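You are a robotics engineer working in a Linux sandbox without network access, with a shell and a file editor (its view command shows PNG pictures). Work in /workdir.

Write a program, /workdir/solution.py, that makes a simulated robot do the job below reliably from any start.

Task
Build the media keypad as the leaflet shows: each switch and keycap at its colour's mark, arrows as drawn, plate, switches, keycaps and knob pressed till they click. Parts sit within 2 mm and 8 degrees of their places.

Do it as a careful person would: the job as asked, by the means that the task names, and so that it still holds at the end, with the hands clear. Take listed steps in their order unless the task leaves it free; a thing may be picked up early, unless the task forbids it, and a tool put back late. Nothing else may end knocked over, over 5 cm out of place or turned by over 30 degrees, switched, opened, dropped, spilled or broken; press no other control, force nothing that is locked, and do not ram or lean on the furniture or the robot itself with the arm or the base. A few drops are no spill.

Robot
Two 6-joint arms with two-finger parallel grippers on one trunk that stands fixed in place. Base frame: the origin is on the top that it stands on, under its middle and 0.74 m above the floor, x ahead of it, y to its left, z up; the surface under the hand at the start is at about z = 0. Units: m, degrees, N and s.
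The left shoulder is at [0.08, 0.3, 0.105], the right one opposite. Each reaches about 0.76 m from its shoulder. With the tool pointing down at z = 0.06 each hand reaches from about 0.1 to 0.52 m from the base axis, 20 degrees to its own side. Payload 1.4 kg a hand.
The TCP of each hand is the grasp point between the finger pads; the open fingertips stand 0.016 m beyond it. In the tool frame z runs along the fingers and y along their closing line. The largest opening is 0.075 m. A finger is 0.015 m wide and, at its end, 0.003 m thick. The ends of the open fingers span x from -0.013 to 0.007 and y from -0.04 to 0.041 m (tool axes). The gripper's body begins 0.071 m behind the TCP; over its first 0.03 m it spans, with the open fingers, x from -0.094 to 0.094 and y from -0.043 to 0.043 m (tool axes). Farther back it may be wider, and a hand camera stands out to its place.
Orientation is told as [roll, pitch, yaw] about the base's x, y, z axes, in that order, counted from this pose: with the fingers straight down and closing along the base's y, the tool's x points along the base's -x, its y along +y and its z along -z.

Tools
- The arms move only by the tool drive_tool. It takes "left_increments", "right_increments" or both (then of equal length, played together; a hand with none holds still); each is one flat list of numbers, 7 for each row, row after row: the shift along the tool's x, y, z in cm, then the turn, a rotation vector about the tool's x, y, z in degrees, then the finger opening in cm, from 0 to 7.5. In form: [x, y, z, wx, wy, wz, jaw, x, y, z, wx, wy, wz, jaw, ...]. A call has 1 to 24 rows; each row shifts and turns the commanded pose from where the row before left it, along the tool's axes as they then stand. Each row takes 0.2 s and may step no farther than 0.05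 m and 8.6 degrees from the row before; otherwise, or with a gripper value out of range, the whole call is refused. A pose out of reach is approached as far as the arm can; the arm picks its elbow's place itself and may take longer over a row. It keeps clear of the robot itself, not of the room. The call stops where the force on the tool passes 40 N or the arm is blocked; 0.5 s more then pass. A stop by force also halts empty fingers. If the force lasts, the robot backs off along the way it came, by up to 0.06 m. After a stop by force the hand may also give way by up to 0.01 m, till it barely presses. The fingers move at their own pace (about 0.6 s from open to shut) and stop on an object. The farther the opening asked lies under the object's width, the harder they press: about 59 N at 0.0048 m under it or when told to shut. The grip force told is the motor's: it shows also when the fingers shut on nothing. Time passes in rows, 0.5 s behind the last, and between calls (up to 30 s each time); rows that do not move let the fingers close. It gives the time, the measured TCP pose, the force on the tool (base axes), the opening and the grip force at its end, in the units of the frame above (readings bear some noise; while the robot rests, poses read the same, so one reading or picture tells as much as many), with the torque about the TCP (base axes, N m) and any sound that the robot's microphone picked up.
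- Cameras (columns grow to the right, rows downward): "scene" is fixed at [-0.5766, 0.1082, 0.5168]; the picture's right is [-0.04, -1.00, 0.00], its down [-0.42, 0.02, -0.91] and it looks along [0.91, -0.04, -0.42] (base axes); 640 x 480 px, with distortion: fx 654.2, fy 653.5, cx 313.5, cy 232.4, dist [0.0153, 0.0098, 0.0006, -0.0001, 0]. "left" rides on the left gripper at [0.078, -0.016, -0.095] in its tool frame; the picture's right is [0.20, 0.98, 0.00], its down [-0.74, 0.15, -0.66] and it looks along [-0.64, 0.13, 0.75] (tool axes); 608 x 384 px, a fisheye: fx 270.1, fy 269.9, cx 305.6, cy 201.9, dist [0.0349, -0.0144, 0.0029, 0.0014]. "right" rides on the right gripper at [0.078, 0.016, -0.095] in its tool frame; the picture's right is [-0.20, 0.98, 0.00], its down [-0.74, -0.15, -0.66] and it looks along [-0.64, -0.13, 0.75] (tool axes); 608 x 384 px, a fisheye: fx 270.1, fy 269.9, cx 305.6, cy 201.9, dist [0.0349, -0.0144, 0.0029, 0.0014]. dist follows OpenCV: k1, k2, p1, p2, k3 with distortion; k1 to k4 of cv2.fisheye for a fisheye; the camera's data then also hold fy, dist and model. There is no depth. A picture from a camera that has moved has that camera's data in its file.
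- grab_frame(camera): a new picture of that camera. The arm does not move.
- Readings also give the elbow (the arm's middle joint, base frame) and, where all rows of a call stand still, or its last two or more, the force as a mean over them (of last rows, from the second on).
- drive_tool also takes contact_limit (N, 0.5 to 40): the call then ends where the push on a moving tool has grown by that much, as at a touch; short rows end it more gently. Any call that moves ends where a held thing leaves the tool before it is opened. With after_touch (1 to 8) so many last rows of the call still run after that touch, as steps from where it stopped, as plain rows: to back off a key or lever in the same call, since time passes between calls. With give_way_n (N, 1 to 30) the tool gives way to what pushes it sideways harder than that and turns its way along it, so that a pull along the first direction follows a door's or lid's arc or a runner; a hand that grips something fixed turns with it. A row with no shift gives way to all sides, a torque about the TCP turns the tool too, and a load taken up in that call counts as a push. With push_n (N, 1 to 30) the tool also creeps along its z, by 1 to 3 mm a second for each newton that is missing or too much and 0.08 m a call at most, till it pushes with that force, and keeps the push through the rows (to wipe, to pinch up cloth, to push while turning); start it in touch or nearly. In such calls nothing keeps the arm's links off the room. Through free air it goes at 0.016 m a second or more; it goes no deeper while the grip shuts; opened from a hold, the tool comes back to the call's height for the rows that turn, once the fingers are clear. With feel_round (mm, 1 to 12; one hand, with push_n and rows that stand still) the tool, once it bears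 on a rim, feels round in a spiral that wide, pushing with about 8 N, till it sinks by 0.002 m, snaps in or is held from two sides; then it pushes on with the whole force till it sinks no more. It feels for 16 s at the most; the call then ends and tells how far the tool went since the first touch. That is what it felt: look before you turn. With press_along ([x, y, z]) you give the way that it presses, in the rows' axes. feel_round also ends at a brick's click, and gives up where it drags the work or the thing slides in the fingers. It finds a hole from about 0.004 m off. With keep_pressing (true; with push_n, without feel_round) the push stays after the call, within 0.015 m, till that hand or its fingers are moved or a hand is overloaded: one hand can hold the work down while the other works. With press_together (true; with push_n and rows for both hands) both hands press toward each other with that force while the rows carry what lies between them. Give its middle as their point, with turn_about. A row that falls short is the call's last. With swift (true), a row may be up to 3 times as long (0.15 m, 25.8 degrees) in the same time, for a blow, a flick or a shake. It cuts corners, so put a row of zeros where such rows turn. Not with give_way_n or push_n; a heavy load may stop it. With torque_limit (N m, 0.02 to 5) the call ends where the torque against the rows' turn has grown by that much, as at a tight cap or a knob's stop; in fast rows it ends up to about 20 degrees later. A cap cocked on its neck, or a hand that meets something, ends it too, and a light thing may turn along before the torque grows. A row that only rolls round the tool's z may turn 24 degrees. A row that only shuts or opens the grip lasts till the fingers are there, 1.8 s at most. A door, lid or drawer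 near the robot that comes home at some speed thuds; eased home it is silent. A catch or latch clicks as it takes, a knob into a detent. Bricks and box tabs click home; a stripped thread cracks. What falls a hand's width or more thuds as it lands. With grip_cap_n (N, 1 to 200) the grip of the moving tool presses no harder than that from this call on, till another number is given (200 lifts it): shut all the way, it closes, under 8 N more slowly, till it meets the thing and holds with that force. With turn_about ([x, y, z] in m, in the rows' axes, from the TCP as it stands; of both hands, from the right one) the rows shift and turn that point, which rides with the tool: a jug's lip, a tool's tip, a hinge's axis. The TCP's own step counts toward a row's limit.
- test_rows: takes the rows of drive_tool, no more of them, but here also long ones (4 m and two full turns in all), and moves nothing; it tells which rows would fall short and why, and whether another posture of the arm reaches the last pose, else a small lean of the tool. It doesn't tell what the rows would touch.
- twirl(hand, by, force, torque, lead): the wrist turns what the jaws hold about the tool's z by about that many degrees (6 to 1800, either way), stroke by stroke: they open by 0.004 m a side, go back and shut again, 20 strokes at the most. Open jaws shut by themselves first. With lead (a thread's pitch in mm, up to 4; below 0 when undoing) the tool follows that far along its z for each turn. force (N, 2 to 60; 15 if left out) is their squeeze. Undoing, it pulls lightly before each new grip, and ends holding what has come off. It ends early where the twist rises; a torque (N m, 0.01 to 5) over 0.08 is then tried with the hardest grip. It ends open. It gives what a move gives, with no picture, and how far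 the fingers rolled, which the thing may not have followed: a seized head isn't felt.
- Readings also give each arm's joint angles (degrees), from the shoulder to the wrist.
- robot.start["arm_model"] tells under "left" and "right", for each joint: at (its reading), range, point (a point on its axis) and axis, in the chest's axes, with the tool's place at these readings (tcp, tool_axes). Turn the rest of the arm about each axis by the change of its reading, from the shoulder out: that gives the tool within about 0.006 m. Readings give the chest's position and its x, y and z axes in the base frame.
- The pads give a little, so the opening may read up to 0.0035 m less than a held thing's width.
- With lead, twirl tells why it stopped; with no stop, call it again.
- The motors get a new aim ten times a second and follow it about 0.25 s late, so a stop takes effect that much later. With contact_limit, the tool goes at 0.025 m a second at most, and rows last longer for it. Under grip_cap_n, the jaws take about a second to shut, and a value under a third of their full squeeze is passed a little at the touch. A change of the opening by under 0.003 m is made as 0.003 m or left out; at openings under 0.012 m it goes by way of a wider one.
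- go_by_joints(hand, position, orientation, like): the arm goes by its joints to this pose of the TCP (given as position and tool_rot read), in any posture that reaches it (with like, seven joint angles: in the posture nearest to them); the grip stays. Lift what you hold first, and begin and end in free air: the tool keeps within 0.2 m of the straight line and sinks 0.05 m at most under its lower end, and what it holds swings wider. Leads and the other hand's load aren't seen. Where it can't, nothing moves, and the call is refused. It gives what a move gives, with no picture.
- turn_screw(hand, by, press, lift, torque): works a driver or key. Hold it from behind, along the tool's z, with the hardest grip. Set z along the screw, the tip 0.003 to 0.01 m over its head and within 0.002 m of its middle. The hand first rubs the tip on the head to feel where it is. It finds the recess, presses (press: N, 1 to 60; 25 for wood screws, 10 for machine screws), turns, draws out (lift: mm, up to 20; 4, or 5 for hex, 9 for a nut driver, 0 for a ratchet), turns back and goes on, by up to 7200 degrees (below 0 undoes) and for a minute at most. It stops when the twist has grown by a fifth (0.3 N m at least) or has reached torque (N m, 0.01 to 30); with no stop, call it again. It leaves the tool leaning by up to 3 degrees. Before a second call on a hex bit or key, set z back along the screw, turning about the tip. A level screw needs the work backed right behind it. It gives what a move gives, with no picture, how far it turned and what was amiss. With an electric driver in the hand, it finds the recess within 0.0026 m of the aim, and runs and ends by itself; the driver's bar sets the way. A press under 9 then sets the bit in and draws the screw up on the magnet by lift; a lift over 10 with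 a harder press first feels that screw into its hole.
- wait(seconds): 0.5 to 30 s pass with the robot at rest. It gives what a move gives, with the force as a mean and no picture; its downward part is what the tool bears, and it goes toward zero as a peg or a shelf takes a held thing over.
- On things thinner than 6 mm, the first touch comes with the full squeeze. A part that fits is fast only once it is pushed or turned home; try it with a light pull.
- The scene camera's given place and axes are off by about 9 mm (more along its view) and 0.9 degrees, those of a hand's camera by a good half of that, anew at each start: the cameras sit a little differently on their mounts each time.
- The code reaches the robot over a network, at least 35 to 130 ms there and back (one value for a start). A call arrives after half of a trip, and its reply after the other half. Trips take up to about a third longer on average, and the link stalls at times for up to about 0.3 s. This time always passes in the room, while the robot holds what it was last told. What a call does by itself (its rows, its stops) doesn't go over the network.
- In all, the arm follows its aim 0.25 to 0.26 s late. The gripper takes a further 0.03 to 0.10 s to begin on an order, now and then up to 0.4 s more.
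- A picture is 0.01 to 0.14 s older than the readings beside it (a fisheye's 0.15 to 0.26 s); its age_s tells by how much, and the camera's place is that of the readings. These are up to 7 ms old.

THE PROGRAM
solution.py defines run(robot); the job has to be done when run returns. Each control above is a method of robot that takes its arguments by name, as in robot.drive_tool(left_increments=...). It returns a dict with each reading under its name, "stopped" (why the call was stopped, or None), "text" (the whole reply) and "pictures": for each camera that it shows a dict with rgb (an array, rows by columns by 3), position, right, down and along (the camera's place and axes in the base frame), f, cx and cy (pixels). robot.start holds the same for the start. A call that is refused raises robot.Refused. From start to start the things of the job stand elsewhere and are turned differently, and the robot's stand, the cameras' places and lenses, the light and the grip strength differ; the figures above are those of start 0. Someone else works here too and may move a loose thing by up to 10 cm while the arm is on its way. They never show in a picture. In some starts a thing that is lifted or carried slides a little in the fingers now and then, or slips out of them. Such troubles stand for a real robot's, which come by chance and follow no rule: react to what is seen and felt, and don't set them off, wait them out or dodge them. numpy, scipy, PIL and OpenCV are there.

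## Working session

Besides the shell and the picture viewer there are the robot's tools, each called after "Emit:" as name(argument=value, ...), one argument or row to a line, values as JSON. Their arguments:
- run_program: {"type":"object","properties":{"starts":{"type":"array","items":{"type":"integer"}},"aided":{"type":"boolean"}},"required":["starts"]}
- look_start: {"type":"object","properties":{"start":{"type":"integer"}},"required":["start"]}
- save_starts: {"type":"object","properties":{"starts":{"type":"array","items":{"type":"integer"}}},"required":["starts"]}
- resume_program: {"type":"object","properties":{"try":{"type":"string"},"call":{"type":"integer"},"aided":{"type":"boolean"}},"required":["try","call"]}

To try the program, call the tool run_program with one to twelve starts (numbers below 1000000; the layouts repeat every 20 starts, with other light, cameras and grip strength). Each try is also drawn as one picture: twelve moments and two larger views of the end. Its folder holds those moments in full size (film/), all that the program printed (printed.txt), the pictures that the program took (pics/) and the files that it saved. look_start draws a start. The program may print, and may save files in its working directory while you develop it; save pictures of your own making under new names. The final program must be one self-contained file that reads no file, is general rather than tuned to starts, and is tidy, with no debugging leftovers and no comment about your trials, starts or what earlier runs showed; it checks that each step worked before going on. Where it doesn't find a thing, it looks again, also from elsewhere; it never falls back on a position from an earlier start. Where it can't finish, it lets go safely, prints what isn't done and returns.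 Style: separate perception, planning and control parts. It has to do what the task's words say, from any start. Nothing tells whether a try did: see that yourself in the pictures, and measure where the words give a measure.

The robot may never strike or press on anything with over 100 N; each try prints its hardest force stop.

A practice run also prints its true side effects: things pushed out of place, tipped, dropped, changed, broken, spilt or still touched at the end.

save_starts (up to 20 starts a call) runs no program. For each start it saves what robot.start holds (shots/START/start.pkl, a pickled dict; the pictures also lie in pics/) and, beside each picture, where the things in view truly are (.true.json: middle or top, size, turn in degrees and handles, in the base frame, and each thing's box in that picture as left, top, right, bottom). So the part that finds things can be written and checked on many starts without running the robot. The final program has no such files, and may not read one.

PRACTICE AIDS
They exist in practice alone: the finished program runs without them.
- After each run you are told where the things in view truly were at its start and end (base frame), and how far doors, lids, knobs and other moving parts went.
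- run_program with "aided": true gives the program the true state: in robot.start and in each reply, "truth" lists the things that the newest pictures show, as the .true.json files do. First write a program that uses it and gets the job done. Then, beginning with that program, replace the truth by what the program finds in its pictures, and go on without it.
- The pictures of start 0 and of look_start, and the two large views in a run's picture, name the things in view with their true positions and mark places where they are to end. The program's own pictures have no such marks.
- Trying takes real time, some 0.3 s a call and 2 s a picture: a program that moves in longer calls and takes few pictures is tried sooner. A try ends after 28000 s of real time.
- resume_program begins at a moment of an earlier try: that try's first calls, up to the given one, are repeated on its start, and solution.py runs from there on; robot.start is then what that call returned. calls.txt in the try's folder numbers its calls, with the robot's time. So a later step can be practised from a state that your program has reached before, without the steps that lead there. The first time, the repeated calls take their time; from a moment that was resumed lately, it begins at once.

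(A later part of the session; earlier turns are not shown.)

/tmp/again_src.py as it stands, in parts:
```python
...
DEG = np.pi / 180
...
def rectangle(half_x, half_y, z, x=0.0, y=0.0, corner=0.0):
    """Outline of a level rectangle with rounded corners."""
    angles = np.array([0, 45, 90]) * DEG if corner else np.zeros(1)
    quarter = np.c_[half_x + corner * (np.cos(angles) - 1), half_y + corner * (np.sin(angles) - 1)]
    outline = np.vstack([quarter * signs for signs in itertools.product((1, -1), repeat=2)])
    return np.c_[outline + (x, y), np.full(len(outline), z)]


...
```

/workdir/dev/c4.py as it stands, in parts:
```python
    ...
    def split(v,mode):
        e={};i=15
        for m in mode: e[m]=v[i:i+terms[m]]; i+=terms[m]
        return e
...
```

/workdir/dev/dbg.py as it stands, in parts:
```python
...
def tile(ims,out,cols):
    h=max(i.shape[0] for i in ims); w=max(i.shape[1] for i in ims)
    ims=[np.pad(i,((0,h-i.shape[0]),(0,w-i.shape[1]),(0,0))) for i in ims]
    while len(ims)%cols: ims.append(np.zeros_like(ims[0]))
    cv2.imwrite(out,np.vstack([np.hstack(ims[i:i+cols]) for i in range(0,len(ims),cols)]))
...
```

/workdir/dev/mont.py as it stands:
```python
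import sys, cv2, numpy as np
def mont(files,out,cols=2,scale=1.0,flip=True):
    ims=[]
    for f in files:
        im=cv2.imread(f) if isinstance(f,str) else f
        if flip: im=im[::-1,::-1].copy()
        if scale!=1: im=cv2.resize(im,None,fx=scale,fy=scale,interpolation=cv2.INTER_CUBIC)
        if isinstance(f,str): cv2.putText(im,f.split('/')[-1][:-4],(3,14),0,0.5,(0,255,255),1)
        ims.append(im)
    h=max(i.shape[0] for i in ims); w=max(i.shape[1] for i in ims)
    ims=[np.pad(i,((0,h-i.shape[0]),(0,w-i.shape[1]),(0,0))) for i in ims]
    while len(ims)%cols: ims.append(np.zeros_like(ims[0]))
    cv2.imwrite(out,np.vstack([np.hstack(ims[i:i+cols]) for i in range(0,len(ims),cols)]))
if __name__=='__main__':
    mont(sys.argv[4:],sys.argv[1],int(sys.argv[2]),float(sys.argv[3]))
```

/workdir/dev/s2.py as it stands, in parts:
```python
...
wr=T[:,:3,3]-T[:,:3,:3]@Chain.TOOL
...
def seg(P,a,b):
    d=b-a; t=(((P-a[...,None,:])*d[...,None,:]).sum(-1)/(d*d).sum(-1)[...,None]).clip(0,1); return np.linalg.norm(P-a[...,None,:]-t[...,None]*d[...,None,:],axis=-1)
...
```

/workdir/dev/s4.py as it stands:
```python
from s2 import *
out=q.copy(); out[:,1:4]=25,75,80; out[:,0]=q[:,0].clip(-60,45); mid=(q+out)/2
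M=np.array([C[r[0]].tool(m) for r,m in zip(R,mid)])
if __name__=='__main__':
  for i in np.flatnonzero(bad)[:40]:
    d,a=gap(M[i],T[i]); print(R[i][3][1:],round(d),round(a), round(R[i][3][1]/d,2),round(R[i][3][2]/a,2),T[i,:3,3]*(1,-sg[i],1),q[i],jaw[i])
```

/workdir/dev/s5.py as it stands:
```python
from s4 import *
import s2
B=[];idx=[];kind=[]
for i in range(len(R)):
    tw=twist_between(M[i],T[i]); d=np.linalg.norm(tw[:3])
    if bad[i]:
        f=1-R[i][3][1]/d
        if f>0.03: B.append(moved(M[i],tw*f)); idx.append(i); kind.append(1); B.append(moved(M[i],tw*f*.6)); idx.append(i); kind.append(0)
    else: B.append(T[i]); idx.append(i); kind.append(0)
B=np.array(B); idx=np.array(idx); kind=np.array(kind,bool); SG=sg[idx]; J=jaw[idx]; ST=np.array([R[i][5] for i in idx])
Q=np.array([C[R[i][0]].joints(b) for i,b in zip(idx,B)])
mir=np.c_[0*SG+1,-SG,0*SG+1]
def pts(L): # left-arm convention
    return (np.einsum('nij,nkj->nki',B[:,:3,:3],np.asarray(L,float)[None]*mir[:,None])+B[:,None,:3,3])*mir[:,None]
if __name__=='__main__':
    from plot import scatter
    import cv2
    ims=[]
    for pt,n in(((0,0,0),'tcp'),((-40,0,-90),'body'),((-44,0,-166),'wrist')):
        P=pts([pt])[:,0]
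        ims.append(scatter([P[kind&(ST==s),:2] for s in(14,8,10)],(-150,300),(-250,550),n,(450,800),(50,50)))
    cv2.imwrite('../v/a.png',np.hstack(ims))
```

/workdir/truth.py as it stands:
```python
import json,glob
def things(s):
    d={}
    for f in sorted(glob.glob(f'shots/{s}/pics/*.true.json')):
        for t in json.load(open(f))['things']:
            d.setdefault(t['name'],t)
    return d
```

View /workdir/v/a.png

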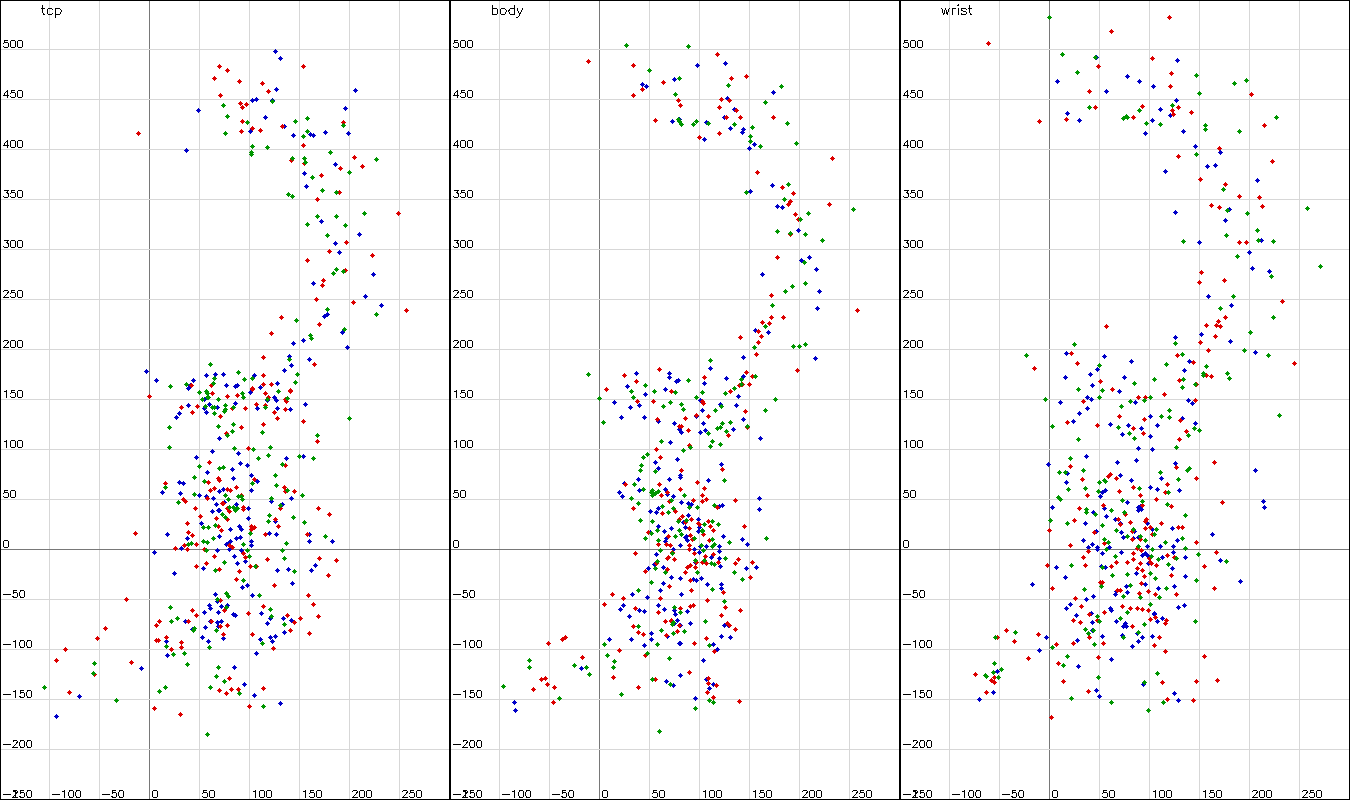

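```bash
cd /workdir/dev; cat > s6.py <<'E'
from s5 import *
from collections import Counter
rad=np.c_[np.cos(Q[:,0]*DEG),-np.sin(Q[:,0]*DEG),0*SG]; ft=np.array([60,300,0.])
sh=ft+20*rad+105*Z; el=sh+264*(rad*np.sin(Q[:,1:2]*DEG)+Z*np.cos(Q[:,1:2]*DEG))
sl=(Q[:,1:2]+Q[:,2:3]-13.77)*DEG; wr=el+252*(rad*np.sin(sl)+Z*np.cos(sl))
def sg2(P,a,b):
    a=np.broadcast_to(a,P[:,0].shape); b=np.broadcast_to(b,P[:,0].shape); return seg(P,a,b)
# spheres: x,y,z,r, y-per-jaw
S0=np.array([(0,0,0,12,.5),(-10,10,-40,22,.5),(-10,25,-86,22,.3),(-70,25,-86,22,.3),(-44,0,-120,35,0),(-44,0,-166,40,0),(80,16,-100,25,0),(40,0,-110,20,0)],float)
SYM=[0,1,2,3]
# base cap: r,z0,z1 ; upper r; plate r,half,z,x ; pole base r,z ; pole r,x0,z0,slope
O0=np.array([55,20,105, 40, 45,70,0,60, 60,20, 45,0,60,-.25])
def clear(p):
    O=p[:14]; S=p[14:].reshape(-1,5); S=np.vstack([S,S[SYM]*(1,-1,1,1,-1)])
    L=S[None,:,:3]+(S[:,4]*J[:,None])[...,None]*Y
    P=(np.einsum('nij,nkj->nki',B[:,:3,:3],L*mir[:,None])+B[:,None,:3,3])*mir[:,None]
    P=np.concatenate([P,wr[:,None]],1); r=np.r_[S[:,3],35]
    A=P.copy(); A[...,1]=np.abs(A[...,1])
    d=[sg2(P,ft+O[1]*Z,ft+O[2]*Z)-O[0],sg2(P,sh,el)-O[3],sg2(A,np.array([O[7],300-O[5],O[6]]),np.array([O[7],300+O[5],O[6]]))-O[4],
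       sg2(P,-Z,O[9]*Z)-O[8],sg2(P,np.array([O[11],0,O[12]]),np.array([O[11]+O[13]*600,0,O[12]+600]))-O[10]]
    return np.array(d)-r
p0=np.r_[O0,S0.ravel()]
def res(p,w,s):
    c=clear(p).min((0,2)); c=np.where(kind,c,np.minimum(c,0))/s
    return np.r_[np.sign(c)*np.sqrt(np.log1p(c*c)),(p-p0)/np.r_[[20]*13,.2,np.tile([w,w,w,w,w/60],len(S0))]]
if __name__=='__main__':
  for w in (1,10):
    p=p0.copy()
    for s in (25,10,5): p=least_squares(res,p,args=(w,s),max_nfev=40).x
    cc=clear(p); c=cc.min((0,2)); print(p[:14].round(2).tolist()); print(p[14:].reshape(-1,5))
    wh=cc.min(2).argmin(0)
    for k in range(5): m=kind&(wh==k); print(k,m.sum(),m.any() and np.percentile(c[m],[2,10,25,50,75,90,98]),'free viol',np.sort(c[~kind&(wh==k)&(c<-3)])[:10],Counter(cc[k,m].argmin(1).tolist()).most_common())
  pickle.dump(p,open('scp.pkl','wb'))
E
time OMP_NUM_THREADS=1 python s6.py
```

```text
[52.94, 20.0, 105.0, 49.0, 23.39, 95.81, 60.42, 72.56, 61.58, 25.7, -3.42, 49.02, 79.76, -0.4]
[[   0.5    1.1   -1.2   11.4    0.5]
 [ -10.2   10.6  -39.3   22.3    0.5]
 [  -9.7   25.5  -85.8   22.3    0.3]
 [ -70.1   27.3  -84.5   24.3    0.3]
 [ -44.    -0.  -120.    35.1   -0. ]
 [ -43.8    0.2 -166.    39.6    0. ]
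 [  78.7   12.4 -100.5   23.2   -0. ]
 [  39.8   -0.2 -110.1   19.7   -0. ]]
0 1 [5.6 5.6 5.6 5.6 5.6 5.6 5.6] free viol [] [(8, 1)]
1 111 [-32.5 -17.2  -4.    3.2  10.5  15.4  18.5] free viol [-48.1 -35.5 -27.9 -27.2 -22.8 -21.9 -20.5 -20.  -19.6 -18.1] [(6, 61), (11, 15), (3, 11), (9, 8), (2, 8), (10, 4), (0, 2), (1, 2)]
2 131 [-15.9 -10.4  -2.3   1.3  10.8  16.9  28.8] free viol [-27.  -26.1 -21.8 -20.8 -19.6 -18.6 -15.4 -13.9 -13.2 -13. ] [(1, 35), (9, 29), (0, 21), (8, 20), (6, 11), (3, 7), (11, 5), (10, 3)]
3 123 [-14.9  -9.1  -3.3   4.5  13.1  20.4  45.7] free viol [-78.3 -27.3 -20.1 -12.9 -10.1  -9.6  -8.2  -7.3  -5.8  -4.8] [(8, 36), (0, 24), (9, 20), (6, 20), (11, 14), (1, 9)]
4 182 [-11.2  -6.4  -3.2   1.8   9.3  14.8  24.9] free viol [-15.9 -15.3 -14.  -12.5 -10.9 -10.8 -10.5 -10.5  -6.9  -6.8] [(11, 62), (6, 49), (3, 26), (5, 14), (9, 12), (7, 6), (10, 4), (8, 4), (2, 2), (4, 2), (12, 1)]
[55.62, 20.0, 98.71, 46.29, 32.91, 83.03, 39.78, 65.66, 55.98, 21.71, 22.98, 9.15, 77.57, -0.43]
[[   0.    36.     5.2   10.5    0. ]
 [ -14.2   29.9  -36.1   29.7    0. ]
 [ -12.2   36.1  -71.    23.8    0.2]
 [ -75.8   45.3  -65.8   23.3    0. ]
 [ -43.1    0.8 -119.8   33.5    0.1]
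 [ -42.9    4.8 -176.3   45.6    0.2]
 [  83.9  -16.5 -114.4   16.1   -0.1]
 [  45.5   -7.8 -108.4   11.8    0. ]]
0 1 [3.1 3.1 3.1 3.1 3.1 3.1 3.1] free viol [] [(2, 1)]
1 117 [-7.3 -3.5 -1.6  0.4  2.   3.8  6.9] free viol [-44.2 -41.4 -22.9 -17.5 -14.8 -14.7 -10.2  -4.4  -4.4  -4. ] [(6, 56), (11, 14), (3, 12), (2, 12), (10, 8), (9, 6), (1, 4), (7, 3), (0, 2)]
2 124 [-8.9 -4.8 -1.7  0.8  3.1  5.1 10.5] free viol [-25.8 -24.8 -24.3 -16.  -10.7 -10.3 -10.   -5.4  -5.2  -5. ] [(0, 38), (9, 27), (8, 23), (1, 17), (3, 8), (11, 7), (6, 3), (2, 1)]
3 95 [-6.2 -3.4 -1.7  0.5  2.9  6.4 30.1] free viol [-66.5 -17.1 -12.7  -8.7  -8.2  -7.8  -4.2] [(8, 42), (0, 17), (11, 15), (9, 10), (1, 6), (6, 5)]
4 211 [-7.5 -5.  -2.1  0.4  2.8  6.4 31.2] free viol [-39.3 -21.1 -14.3  -5.5  -4.8  -4.4  -3.4  -3.3] [(11, 68), (6, 62), (3, 25), (5, 17), (10, 12), (9, 8), (8, 7), (7, 4), (2, 3), (0, 3), (1, 2)]
real	1m22.299s
user	1m16.115s
sys	0m6.156s
```

```bash
cd /workdir; python - <<'E'
from truth import *
import numpy as np, cv2, pickle
np.set_printoptions(suppress=True,precision=0)
ims=[]
for s in range(20):
    T=things(s); im=np.full((260,330,3),255,np.uint8); P=lambda x,y:(int(165-y/4),int(225-x/4))
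    for c,r in(((0,0),50),((60,300),50),((60,-300),50)): cv2.circle(im,P(*c),r//4,(0,0,0),1)
    o=[]
    for n,t in T.items():
        c=np.array(t.get('centre') or t.get('top'))*1000; sz=np.array(t['size'])*1000; a=np.radians(t['yaw'])
        col={'red':(0,0,255),'yellow':(0,200,255),'green':(0,180,0),'blue':(255,0,0),'purple':(200,0,150),'circuit':(0,100,0),'keypad':(0,0,0),'volume':(0,0,0)}.get(n.split()[0],(255,200,100) if 'plate' in n and 'rest' not in n else (150,150,150))
        pts=[P(*(c[:2]+np.array([[np.cos(a),-np.sin(a)],[np.sin(a),np.cos(a)]])@(sz[:2]/2*k))) for k in((1,1),(1,-1),(-1,-1),(-1,1))]
        (cv2.polylines(im,[np.array(pts)],True,col) if 'switch' in n and 'plate' not in n or col==(150,150,150) else cv2.fillPoly(im,[np.array(pts)],col))
        if col==(150,150,150) : o.append(f"{n[:9]} h{sz[2]:.0f}")
        if t.get('tilt',0)>3: o.append(f"{n} tilt{t['tilt']:.0f} z{c[2]:.0f}")
    print(s,o); cv2.putText(im,str(s),(4,16),0,.6,(0,0,0)); cv2.rectangle(im,(0,0),(329,259),(0,0,0)); ims.append(im)
cv2.imwrite('v/a.png',np.vstack([np.hstack(ims[i:i+5]) for i in range(0,20,5)]))
E
```

```text
0 ['board res h14', 'computer  h38']
1 ['board res h14', 'computer  h38']
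2 ['board res h14', 'plate res h14', 'computer  h38']
3 ['board res h14', 'computer  h38']
4 ['plate res h14', 'leaflet h265']
5 ['switch ho h8', 'headphone h73', 'plate res h14']
6 ['board res h14', 'plate res h14']
7 ['plate res h14', 'leaflet h265']
8 ['circuit board tilt17 z16', 'switch ho h8', 'headphone h73']
9 ['plate res h14', 'board res h14']
10 ['plate res h14', 'board res h14']
11 ['board res h14', 'computer  h38']
12 ['board res h14', 'computer  h38', 'plate res h14']
13 ['circuit board tilt7 z20', 'green key switch tilt99 z8', 'board res h14', 'plate res h14', 'computer  h38', 'switch ho h8', 'leaflet h265']
14 ['circuit board tilt29 z20', 'plate res h14', 'switch ho h8']
15 ['switch ho h8', 'headphone h73']
16 ['circuit board tilt21 z18', 'board res h14', 'computer  h38']
17 ['circuit board tilt15 z18', 'plate res h14', 'leaflet h265']
18 ['leaflet h265', 'plate res h14']
19 ['switch ho h8', 'headphone h73']
```

View /workdir/v/a.png

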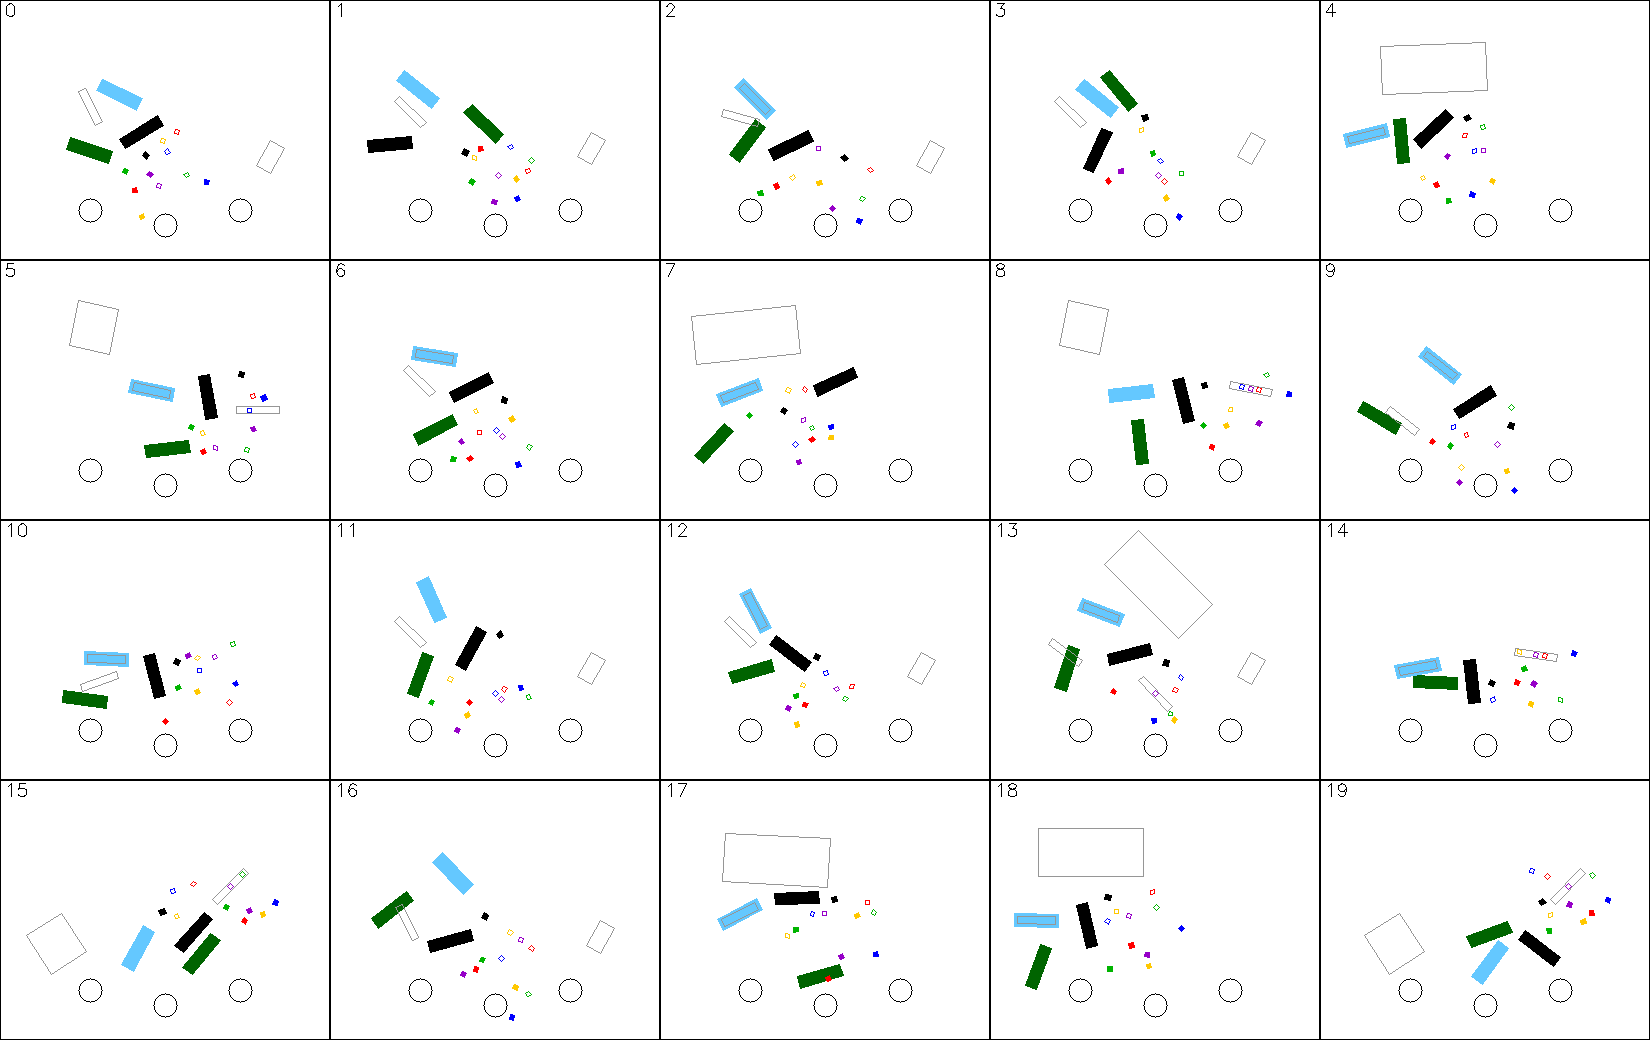

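```bash
cd /workdir/dev; cat > s7.py <<'E'
from s5 import *
from collections import Counter
rad=np.c_[np.cos(Q[:,0]*DEG),-np.sin(Q[:,0]*DEG),0*SG]; ft=np.array([60,300,0.])
sh=ft+20*rad+105*Z; el=sh+264*(rad*np.sin(Q[:,1:2]*DEG)+Z*np.cos(Q[:,1:2]*DEG))
sl=(Q[:,1:2]+Q[:,2:3]-13.77)*DEG; wr=el+252*(rad*np.sin(sl)+Z*np.cos(sl))
def sg2(P,a,b):
    a=np.broadcast_to(a,P[:,0].shape); b=np.broadcast_to(b,P[:,0].shape); return seg(P,a,b)
F=np.array([(6.9,2.8,15.5),(-3.9,2.8,15.5),(-15.7,0,2.6),(7,7.5,-11.7),(-28.7,4,-11.7),(7,16,-33),(-47,6,-33),(7,25,-54),(-66,8,-54),(7,25,-78),(-86,12,-78),(-40,18,-78)])+(0,37.5,0)
F=np.vstack([F,F*(1,-1,1)]); F=np.c_[F,np.zeros(len(F))]
S0=np.array([(-75,25,-88,15),(-5,25,-88,15),(-44,0,-120,32),(-44,0,-170,35),(82,-16,-108,18),(40,-8,-108,12)],float); SYM=[0,1]
O0=np.array([50,0,100, 52, 35,85,30,62, 60,20, 30,5,78,-.4, 35])
def points(S):
    S=np.vstack([S,S[SYM]*(1,-1,1,1),F])
    P=(np.einsum('nij,nkj->nki',B[:,:3,:3],S[None,:,:3]*mir[:,None])+B[:,None,:3,3])*mir[:,None]
    return P,S[:,3]
def clear(p):
    O=p[:15]; P,r=points(p[15:].reshape(-1,4))
    P=np.concatenate([P,wr[:,None],(wr*.7+el*.3)[:,None]],1); r=np.r_[r,O[14],O[14]]
    A=P.copy(); A[...,1]=np.abs(A[...,1])
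    d=[sg2(P,ft+O[1]*Z,ft+O[2]*Z)-O[0],sg2(P,sh,el)-O[3],sg2(A,np.array([O[7],300-O[5],O[6]]),np.array([O[7],300+O[5],O[6]]))-O[4],
       sg2(P,-Z,O[9]*Z)-O[8],sg2(P,np.array([O[11],0,O[12]]),np.array([O[11]+O[13]*600,0,O[12]+600]))-O[10]]
    d=np.array(d)-r; d[1,:,-1]=99; return d
p0=np.r_[O0,S0.ravel()]
def res(p,w,s):
    c=clear(p).min((0,2)); c=np.where(kind,c,np.minimum(c,0))/s
    return np.r_[np.sign(c)*np.sqrt(np.log1p(c*c)),(p-p0)/np.r_[[20]*13,.2,5,[w]*S0.size]]
if __name__=='__main__':
    p=p0.copy()
    for s in (10,4): p=least_squares(res,p,args=(5,s),max_nfev=25).x
    cc=clear(p); c=cc.min((0,2)); print(p[:15].round(2).tolist()); print(p[15:].reshape(-1,4))
    wh=cc.min(2).argmin(0)
    for k in range(5): m=kind&(wh==k); print(k,m.sum(),m.any() and np.percentile(c[m],[2,10,25,50,75,90,98]),'free viol',np.sort(c[~kind&(wh==k)&(c<-3)])[:10],Counter(cc[k,m].argmin(1).tolist()).most_common(8))
    for i in np.flatnonzero(kind&(c>12)): print(round(c[i]),wh[i],B[i,:3,3]*mir[i],Q[i])
    pickle.dump(p,open('scp.pkl','wb'))
E
time OMP_NUM_THREADS=1 python s7.py
```

```text
[50.0, 0.0, 100.0, 53.91, 34.6, 84.63, 40.39, 67.38, 59.89, 16.03, 24.83, 17.15, 78.41, -0.42, 35.45]
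[[ -75.6   21.9  -84.4   12.9]
 [  -8.1   22.3  -86.9   10.6]
 [ -43.3   -0.7 -119.4   29.4]
 [ -46.2    3.3 -169.9   30. ]
 [  83.3  -17.6 -115.4    9.2]
 [  42.5   -5.9 -109.4    4. ]]
0 0 False free viol [] []
1 121 [-8.2 -6.1 -3.5  1.3  4.5 11.3 14.3] free viol [-46.4 -21.5 -17.4 -11.9 -11.6 -10.   -5.7  -4.2  -4.   -3.9] [(4, 58), (17, 10), (27, 8), (30, 8), (15, 7), (18, 5), (19, 5), (29, 4)]
2 120 [-8.1 -5.  -1.9  0.6  4.2 10.5 16.6] free viol [-28.1 -26.4 -23.8  -9.5  -9.2  -8.1  -7.1  -5.   -4.9  -3.9] [(8, 22), (20, 15), (11, 10), (25, 9), (23, 9), (24, 8), (12, 7), (9, 7)]
3 72 [-7.9 -4.6 -2.   0.9  2.4  6.  14.9] free viol [-54.8  -8.3  -7.8  -6.7  -6.5  -4.8  -4.5] [(20, 24), (21, 17), (9, 8), (8, 8), (4, 3), (11, 2), (30, 2), (26, 2)]
4 235 [-10.8  -6.2  -2.4   0.8   7.9  13.4  20.9] free viol [-36.3 -25.1 -24.3 -14.3  -7.   -6.   -5.9  -4.7  -4.7  -4. ] [(4, 64), (30, 39), (33, 18), (28, 14), (0, 14), (6, 11), (18, 11), (3, 9)]
15 4 [ 27.2 132.4  68.6] [ 82.9   8.7 118.4  76.3  77.5  23.6]
13 4 [ 69.7  38.9 127.3] [ 87.6  -2.2 105.2  67.7  83.3 -24.5]
14 4 [ 70.3 110.9  27.2] [ 84.6  -4.1 131.4  52.7  90.   10. ]
12 4 [91.3 86.2 48.5] [ 83.6   0.  122.2  57.7  90.   -9.7]
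12 4 [141.4 140.   68.3] [ 93.4  15.  120.3  77.3 115.9 -27.5]
15 2 [199.  416.4  45.6] [-79.7 -13.2 145.5  55.7  61.3  70.7]
16 2 [126.1 498.9  44.5] [-91.2 -31.2 150.4  35.1  54.6 -46. ]
19 4 [143.6 -33.8  61.6] [ 88.9  25.9  91.2  69.5 103.5 -63.3]
12 1 [223.9 275.   51.5] [ 54.3 -23.9 150.7  58.7 119.3 -76.5]
15 4 [ -70.3 -147.6   70.1] [106.1  45.8  51.9  75.3  77.1 -57.1]
16 2 [196.5 441.4  29.4] [-69.9 -25.3 150.2  49.8  76.1 112.2]
19 4 [120.6 -69.4  41.7] [ 87.4  25.4  92.5  62.1  90.  -82.2]
15 1 [127.1 149.4 104. ] [  95.9  -36.3  137.9   74.7  104.4 -106.7]
13 4 [108.4  68.3  45. ] [ 82.2   4.1 118.9  57.   90.  -21.9]
14 4 [ 98.9  31.3 125.6] [ 87.8   6.8  97.2  76.   90.  -40.4]
13 4 [142.2  50.7  81.7] [ 88.9  24.1  96.2  81.1 111.7 -23. ]
24 4 [137.6  91.4 123.6] [100.7  -5.8 120.7  74.9 118.4 -68.5]
16 2 [ 58.8 -92.7  26.1] [81.7 47.  65.  78.5 79.9 42.1]
14 1 [164.  414.6 125.9] [-107.2  -20.2  140.2   82.5   50.5   54.7]
18 2 [ 74.4 -89.8  31.1] [81.3 49.3 59.6 82.7 82.3 31.3]
12 1 [141.2 159.   45. ] [ 45.5 -28.3 144.   64.3  90.  111.3]
23 2 [167.8 108.1  52.8] [ 94.  -16.2 145.7  48.4 119.9 -94.1]
18 3 [164.2 -55.2  69.8] [ 95.2  37.1  86.   73.2 130.7 -56.2]
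15 4 [ 59.4  66.8 101.4] [ 88.1 -13.9 121.5  56.3  84.8  -9.1]
16 3 [ 99.4 101.1  34.1] [ 79.2  30.7 102.5  81.   90.6   0.6]
17 4 [ -93.4 -111.5   68. ] [105.5  45.6  53.9  80.5  90.   58.9]
12 4 [59.7 86.8 89.4] [ 89.9 -13.  123.2  58.9  89.3  -1.6]
48 4 [125.6 137.2 124.9] [100.2  -5.3 119.9  83.1 112.9 -45.5]
13 4 [135.2  62.2  41.9] [ 82.7  15.3 109.9  64.9  97.9 -29.7]
12 2 [-11.2 416.5  58.9] [-89.6   2.5 131.   72.2 110.2 -20.8]
17 2 [115.8 143.5  78.5] [ 96.6  -0.1 124.5  74.1 107.9 -32.5]
19 4 [125.2 -36.3  34.3] [ 85.6  22.2  98.8  59.   90.  -62.3]
15 4 [114.3 124.5  40.7] [ 82.6  14.1 116.8  70.7  97.6 -12.2]
12 4 [105.   70.1  43.5] [82.4 29.5 97.1 80.5 94.1 -3.2]
13 1 [127.9 131.5  82.1] [  93.7  -33.5  141.7   66.6  103.7 -113.4]
15 4 [169.4  41.1  64.6] [ 88.6  25.4 100.9  73.5 119.5 -33.7]
22 4 [153.8 127.9  81.5] [ 95.2   7.  123.8  73.  121.5 -36.3]
15 4 [ 77.6 113.5  69.7] [ 83.   14.6 109.5  79.3  89.    3. ]
17 4 [127.3  64.2  43.5] [ 83.5  32.6  94.3  82.2 101.3 -10.1]
14 3 [ 84.7 100.9  24.4] [ 77.7  25.5 108.8  73.8  85.7   7.8]
15 4 [108.9  91.4 115.4] [101.    0.3 113.9  76.9 111.3 -42.4]
16 4 [134.7  -9.4  74.6] [ 92.5  31.7  85.3  80.9 111.6 -41.3]
14 1 [ 20.4 121.6  80.6] [ 128.1  -33.   141.8   66.   103.7 -112.8]
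17 1 [ 75.8 139.6 114.4] [ 54.9 -37.6 135.8  78.3  76.1 112.1]
13 4 [144.3  31.5  57.7] [ 87.7  24.1  98.4  72.8 107.9 -32.7]
21 4 [133.5  84.9 121.2] [101.1  -7.1 121.5  71.5 118.  -66.6]
20 4 [121.7 -67.6  64.7] [ 93.1  27.5  87.8  67.6 104.4 -71.4]
13 2 [200.3 130.7  47. ] [  82.   -24.2  152.    43.6  118.4 -109.8]
14 4 [104.3  99.9  75.2] [100.6 -10.2 129.   64.3 104.1 -68.6]
15 1 [200.7 377.2  93.5] [  3.2 -33.5 139.2  73.1 104.9 -96.2]
13 4 [133.2  -1.4  35.5] [  83.7    7.4  117.5   55.1   90.  -114.7]
23 4 [126.2  74.2  40.7] [ 82.   24.4 102.8  74.6  98.4 -13.4]
21 4 [150.3  93.4  38.3] [ 82.2  20.4 110.3  70.5 104.9 -26.2]
13 4 [  69.2 -118.4   67.7] [104.5  44.8  65.7  80.1 118.2 -66.8]
13 1 [181.3 396.8 122.7] [-97.8 -19.3 140.7  81.8  50.5  55.1]
13 4 [ 93.8   5.1 123.7] [ 89.4  11.9  91.7  76.4  90.  -44.6]
real	0m48.797s
user	0m44.278s
sys	0m4.475s
```

```bash
cd /workdir/dev; cat > s8.py <<'E'
from s7 import *
S0=np.array([(0,37,5,10.5),(-14,40,-36,26),(-12,45,-71,24),(-74,45,-66,23),(-43,0,-120,33),(-44,0,-176,45),(84,-16,-114,16)],float); SYM=[0,1,2,3]
O0=np.array([46, 33,83,40,65, 56,21, 23,9,78,-.43, 35])
def clear(p):
    O=p[:12]; S=p[12:].reshape(-1,4); S=np.vstack([S,S[SYM]*(1,-1,1,1)])
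    P=(np.einsum('nij,nkj->nki',B[:,:3,:3],S[None,:,:3]*mir[:,None])+B[:,None,:3,3])*mir[:,None]
    P=np.concatenate([P,wr[:,None]],1); r=np.r_[S[:,3],O[11]]
    A=P.copy(); A[...,1]=np.abs(A[...,1])
    return np.array([sg2(P,sh,el)-O[0],sg2(A,np.array([O[4],300-O[2],O[3]]),np.array([O[4],300+O[2],O[3]]))-O[1],
       sg2(P,-Z,O[6]*Z)-O[5],sg2(P,np.array([O[8],0,O[9]]),np.array([O[8]+O[10]*600,0,O[9]+600]))-O[7]])-r
p0=np.r_[O0,S0.ravel()]
def res(p,w,s):
    c=clear(p).min((0,2)); c=np.where(kind,c,np.minimum(c,0))/s
    return np.r_[np.sign(c)*np.sqrt(np.log1p(c*c)),(p-p0)/np.r_[[20]*10,.2,15,[w]*S0.size]]
p=p0.copy()
for s in (8,3): p=least_squares(res,p,args=(8,s),max_nfev=25).x
cc=clear(p); c=cc.min((0,2)); print(p[:12].round(2).tolist()); print(p[12:].reshape(-1,4))
wh=cc.min(2).argmin(0)
for k in range(4): m=kind&(wh==k); print(k,m.sum(),m.any() and np.percentile(c[m],[2,10,25,50,75,90,98]),'free viol',np.sort(c[~kind&(wh==k)&(c<-3)])[:10],Counter(cc[k,m].argmin(1).tolist()).most_common(8))
for i in np.flatnonzero(kind&(c>12)): print(round(c[i]),wh[i],B[i,:3,3]*mir[i],Q[i])
E
time OMP_NUM_THREADS=1 python s8.py; cd ..; python dev/mont.py v/a.png 4 0.7 $(ls runs/009_start33/pics/*_left.png | head -8) $(ls runs/009_start34/pics/*_right.png | head -8)
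```

```text
[43.2, 32.41, 80.4, 39.61, 65.22, 53.11, 21.6, 22.57, 7.46, 74.21, -0.44, 13.15]
[[   0.4   37.8    7.8   11.3]
 [ -10.2   35.9  -31.2   25.6]
 [ -13.1   45.7  -65.5   29.2]
 [ -77.8   47.6  -63.    23.9]
 [ -42.5    1.3 -119.4   31.5]
 [ -50.1    6.7 -181.9   41.5]
 [  83.6  -19.2 -115.1   19.6]]
0 117 [-6.1 -3.9 -1.6  0.1  2.4  3.8  5.8] free viol [-21.3 -15.6 -13.4 -10.5  -4.6  -3.6  -3.2] [(6, 58), (2, 16), (10, 14), (9, 13), (3, 10), (8, 2), (1, 2), (0, 2)]
1 125 [-9.  -4.2 -1.7  0.7  2.6  5.4 10.6] free viol [-45.4 -35.6 -28.4 -22.1 -21.9 -15.9 -12.8 -12.6 -11.9  -7.3] [(0, 35), (7, 22), (8, 21), (1, 18), (3, 9), (10, 7), (9, 6), (2, 4)]
2 91 [-6.8 -3.6 -1.3  0.7  2.5  4.3 27.5] free viol [-62.1 -16.8 -10.6  -8.6  -7.   -6.4  -4.2  -3.8] [(7, 38), (10, 16), (0, 15), (8, 11), (1, 6), (6, 5)]
3 215 [-7.5 -4.8 -2.1  0.4  3.2  6.6 36.3] free viol [-41.1 -10.1  -6.   -5.   -3. ] [(10, 66), (6, 65), (3, 26), (9, 21), (5, 15), (7, 7), (2, 6), (8, 4)]
13 3 [ 63.4  97.9 121.9] [102.5   1.6 107.5  82.   98.4 -31.8]
65 3 [ -70.3 -147.6   70.1] [106.1  45.8  51.9  75.3  77.1 -57.1]
14 2 [  -7.7 -118.9   26. ] [104.9  43.7  67.3  80.8 117.7 115.4]
23 3 [137.6  91.4 123.6] [100.7  -5.8 120.7  74.9 118.4 -68.5]
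26 2 [ -93.5 -166.9   21.1] [104.7  38.2  78.6  40.3  70.3 -38.1]
43 3 [ -93.4 -111.5   68. ] [105.5  45.6  53.9  80.5  90.   58.9]
43 3 [125.6 137.2 124.9] [100.2  -5.3 119.9  83.1 112.9 -45.5]
37 2 [ -55.3 -125.2   32. ] [105.1  38.3  73.4  60.6 102.   54. ]
18 1 [115.8 143.5  78.5] [ 96.6  -0.1 124.5  74.1 107.9 -32.5]
27 2 [ -84.3 -100.    30.4] [104.9  42.4  68.   69.6  90.   55.5]
38 3 [   4.5 -159.6  120.2] [107.5  41.7  52.7  84.1 104.9 -96.1]
22 2 [ -18.1 -112.9   41.6] [105.3  41.7  66.7  71.6  90.  -50.4]
16 3 [153.8 127.9  81.5] [ 95.2   7.  123.8  73.  121.5 -36.3]
24 2 [ -55.3 -114.    30.3] [105.5  37.1  75.6  65.9  75.  -84. ]
14 3 [  38.3 -115.5   54.4] [103.8  25.7  92.6  48.9 130.4  62.2]
19 3 [108.9  91.4 115.4] [101.    0.3 113.9  76.9 111.3 -42.4]
20 3 [133.5  84.9 121.2] [101.1  -7.1 121.5  71.5 118.  -66.6]
32 3 [-105.6 -138.3   65.3] [106.3  34.4  74.   53.2  66.8 -46.5]
28 2 [ -56.5 -123.9   25.9] [105.3  40.5  71.   70.1  75.1 -96.5]
25 1 [  69.2 -118.4   67.7] [104.5  44.8  65.7  80.1 118.2 -66.8]
19 3 [  15.8 -138.4  120.1] [106.3  24.3  80.9  56.3 131.6  63. ]
57 3 [ -32.8 -151.3   70.8] [106.1  35.7  70.1  60.1 114.2  53.8]
real	0m16.046s
user	0m14.142s
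sys	0m1.880s
```

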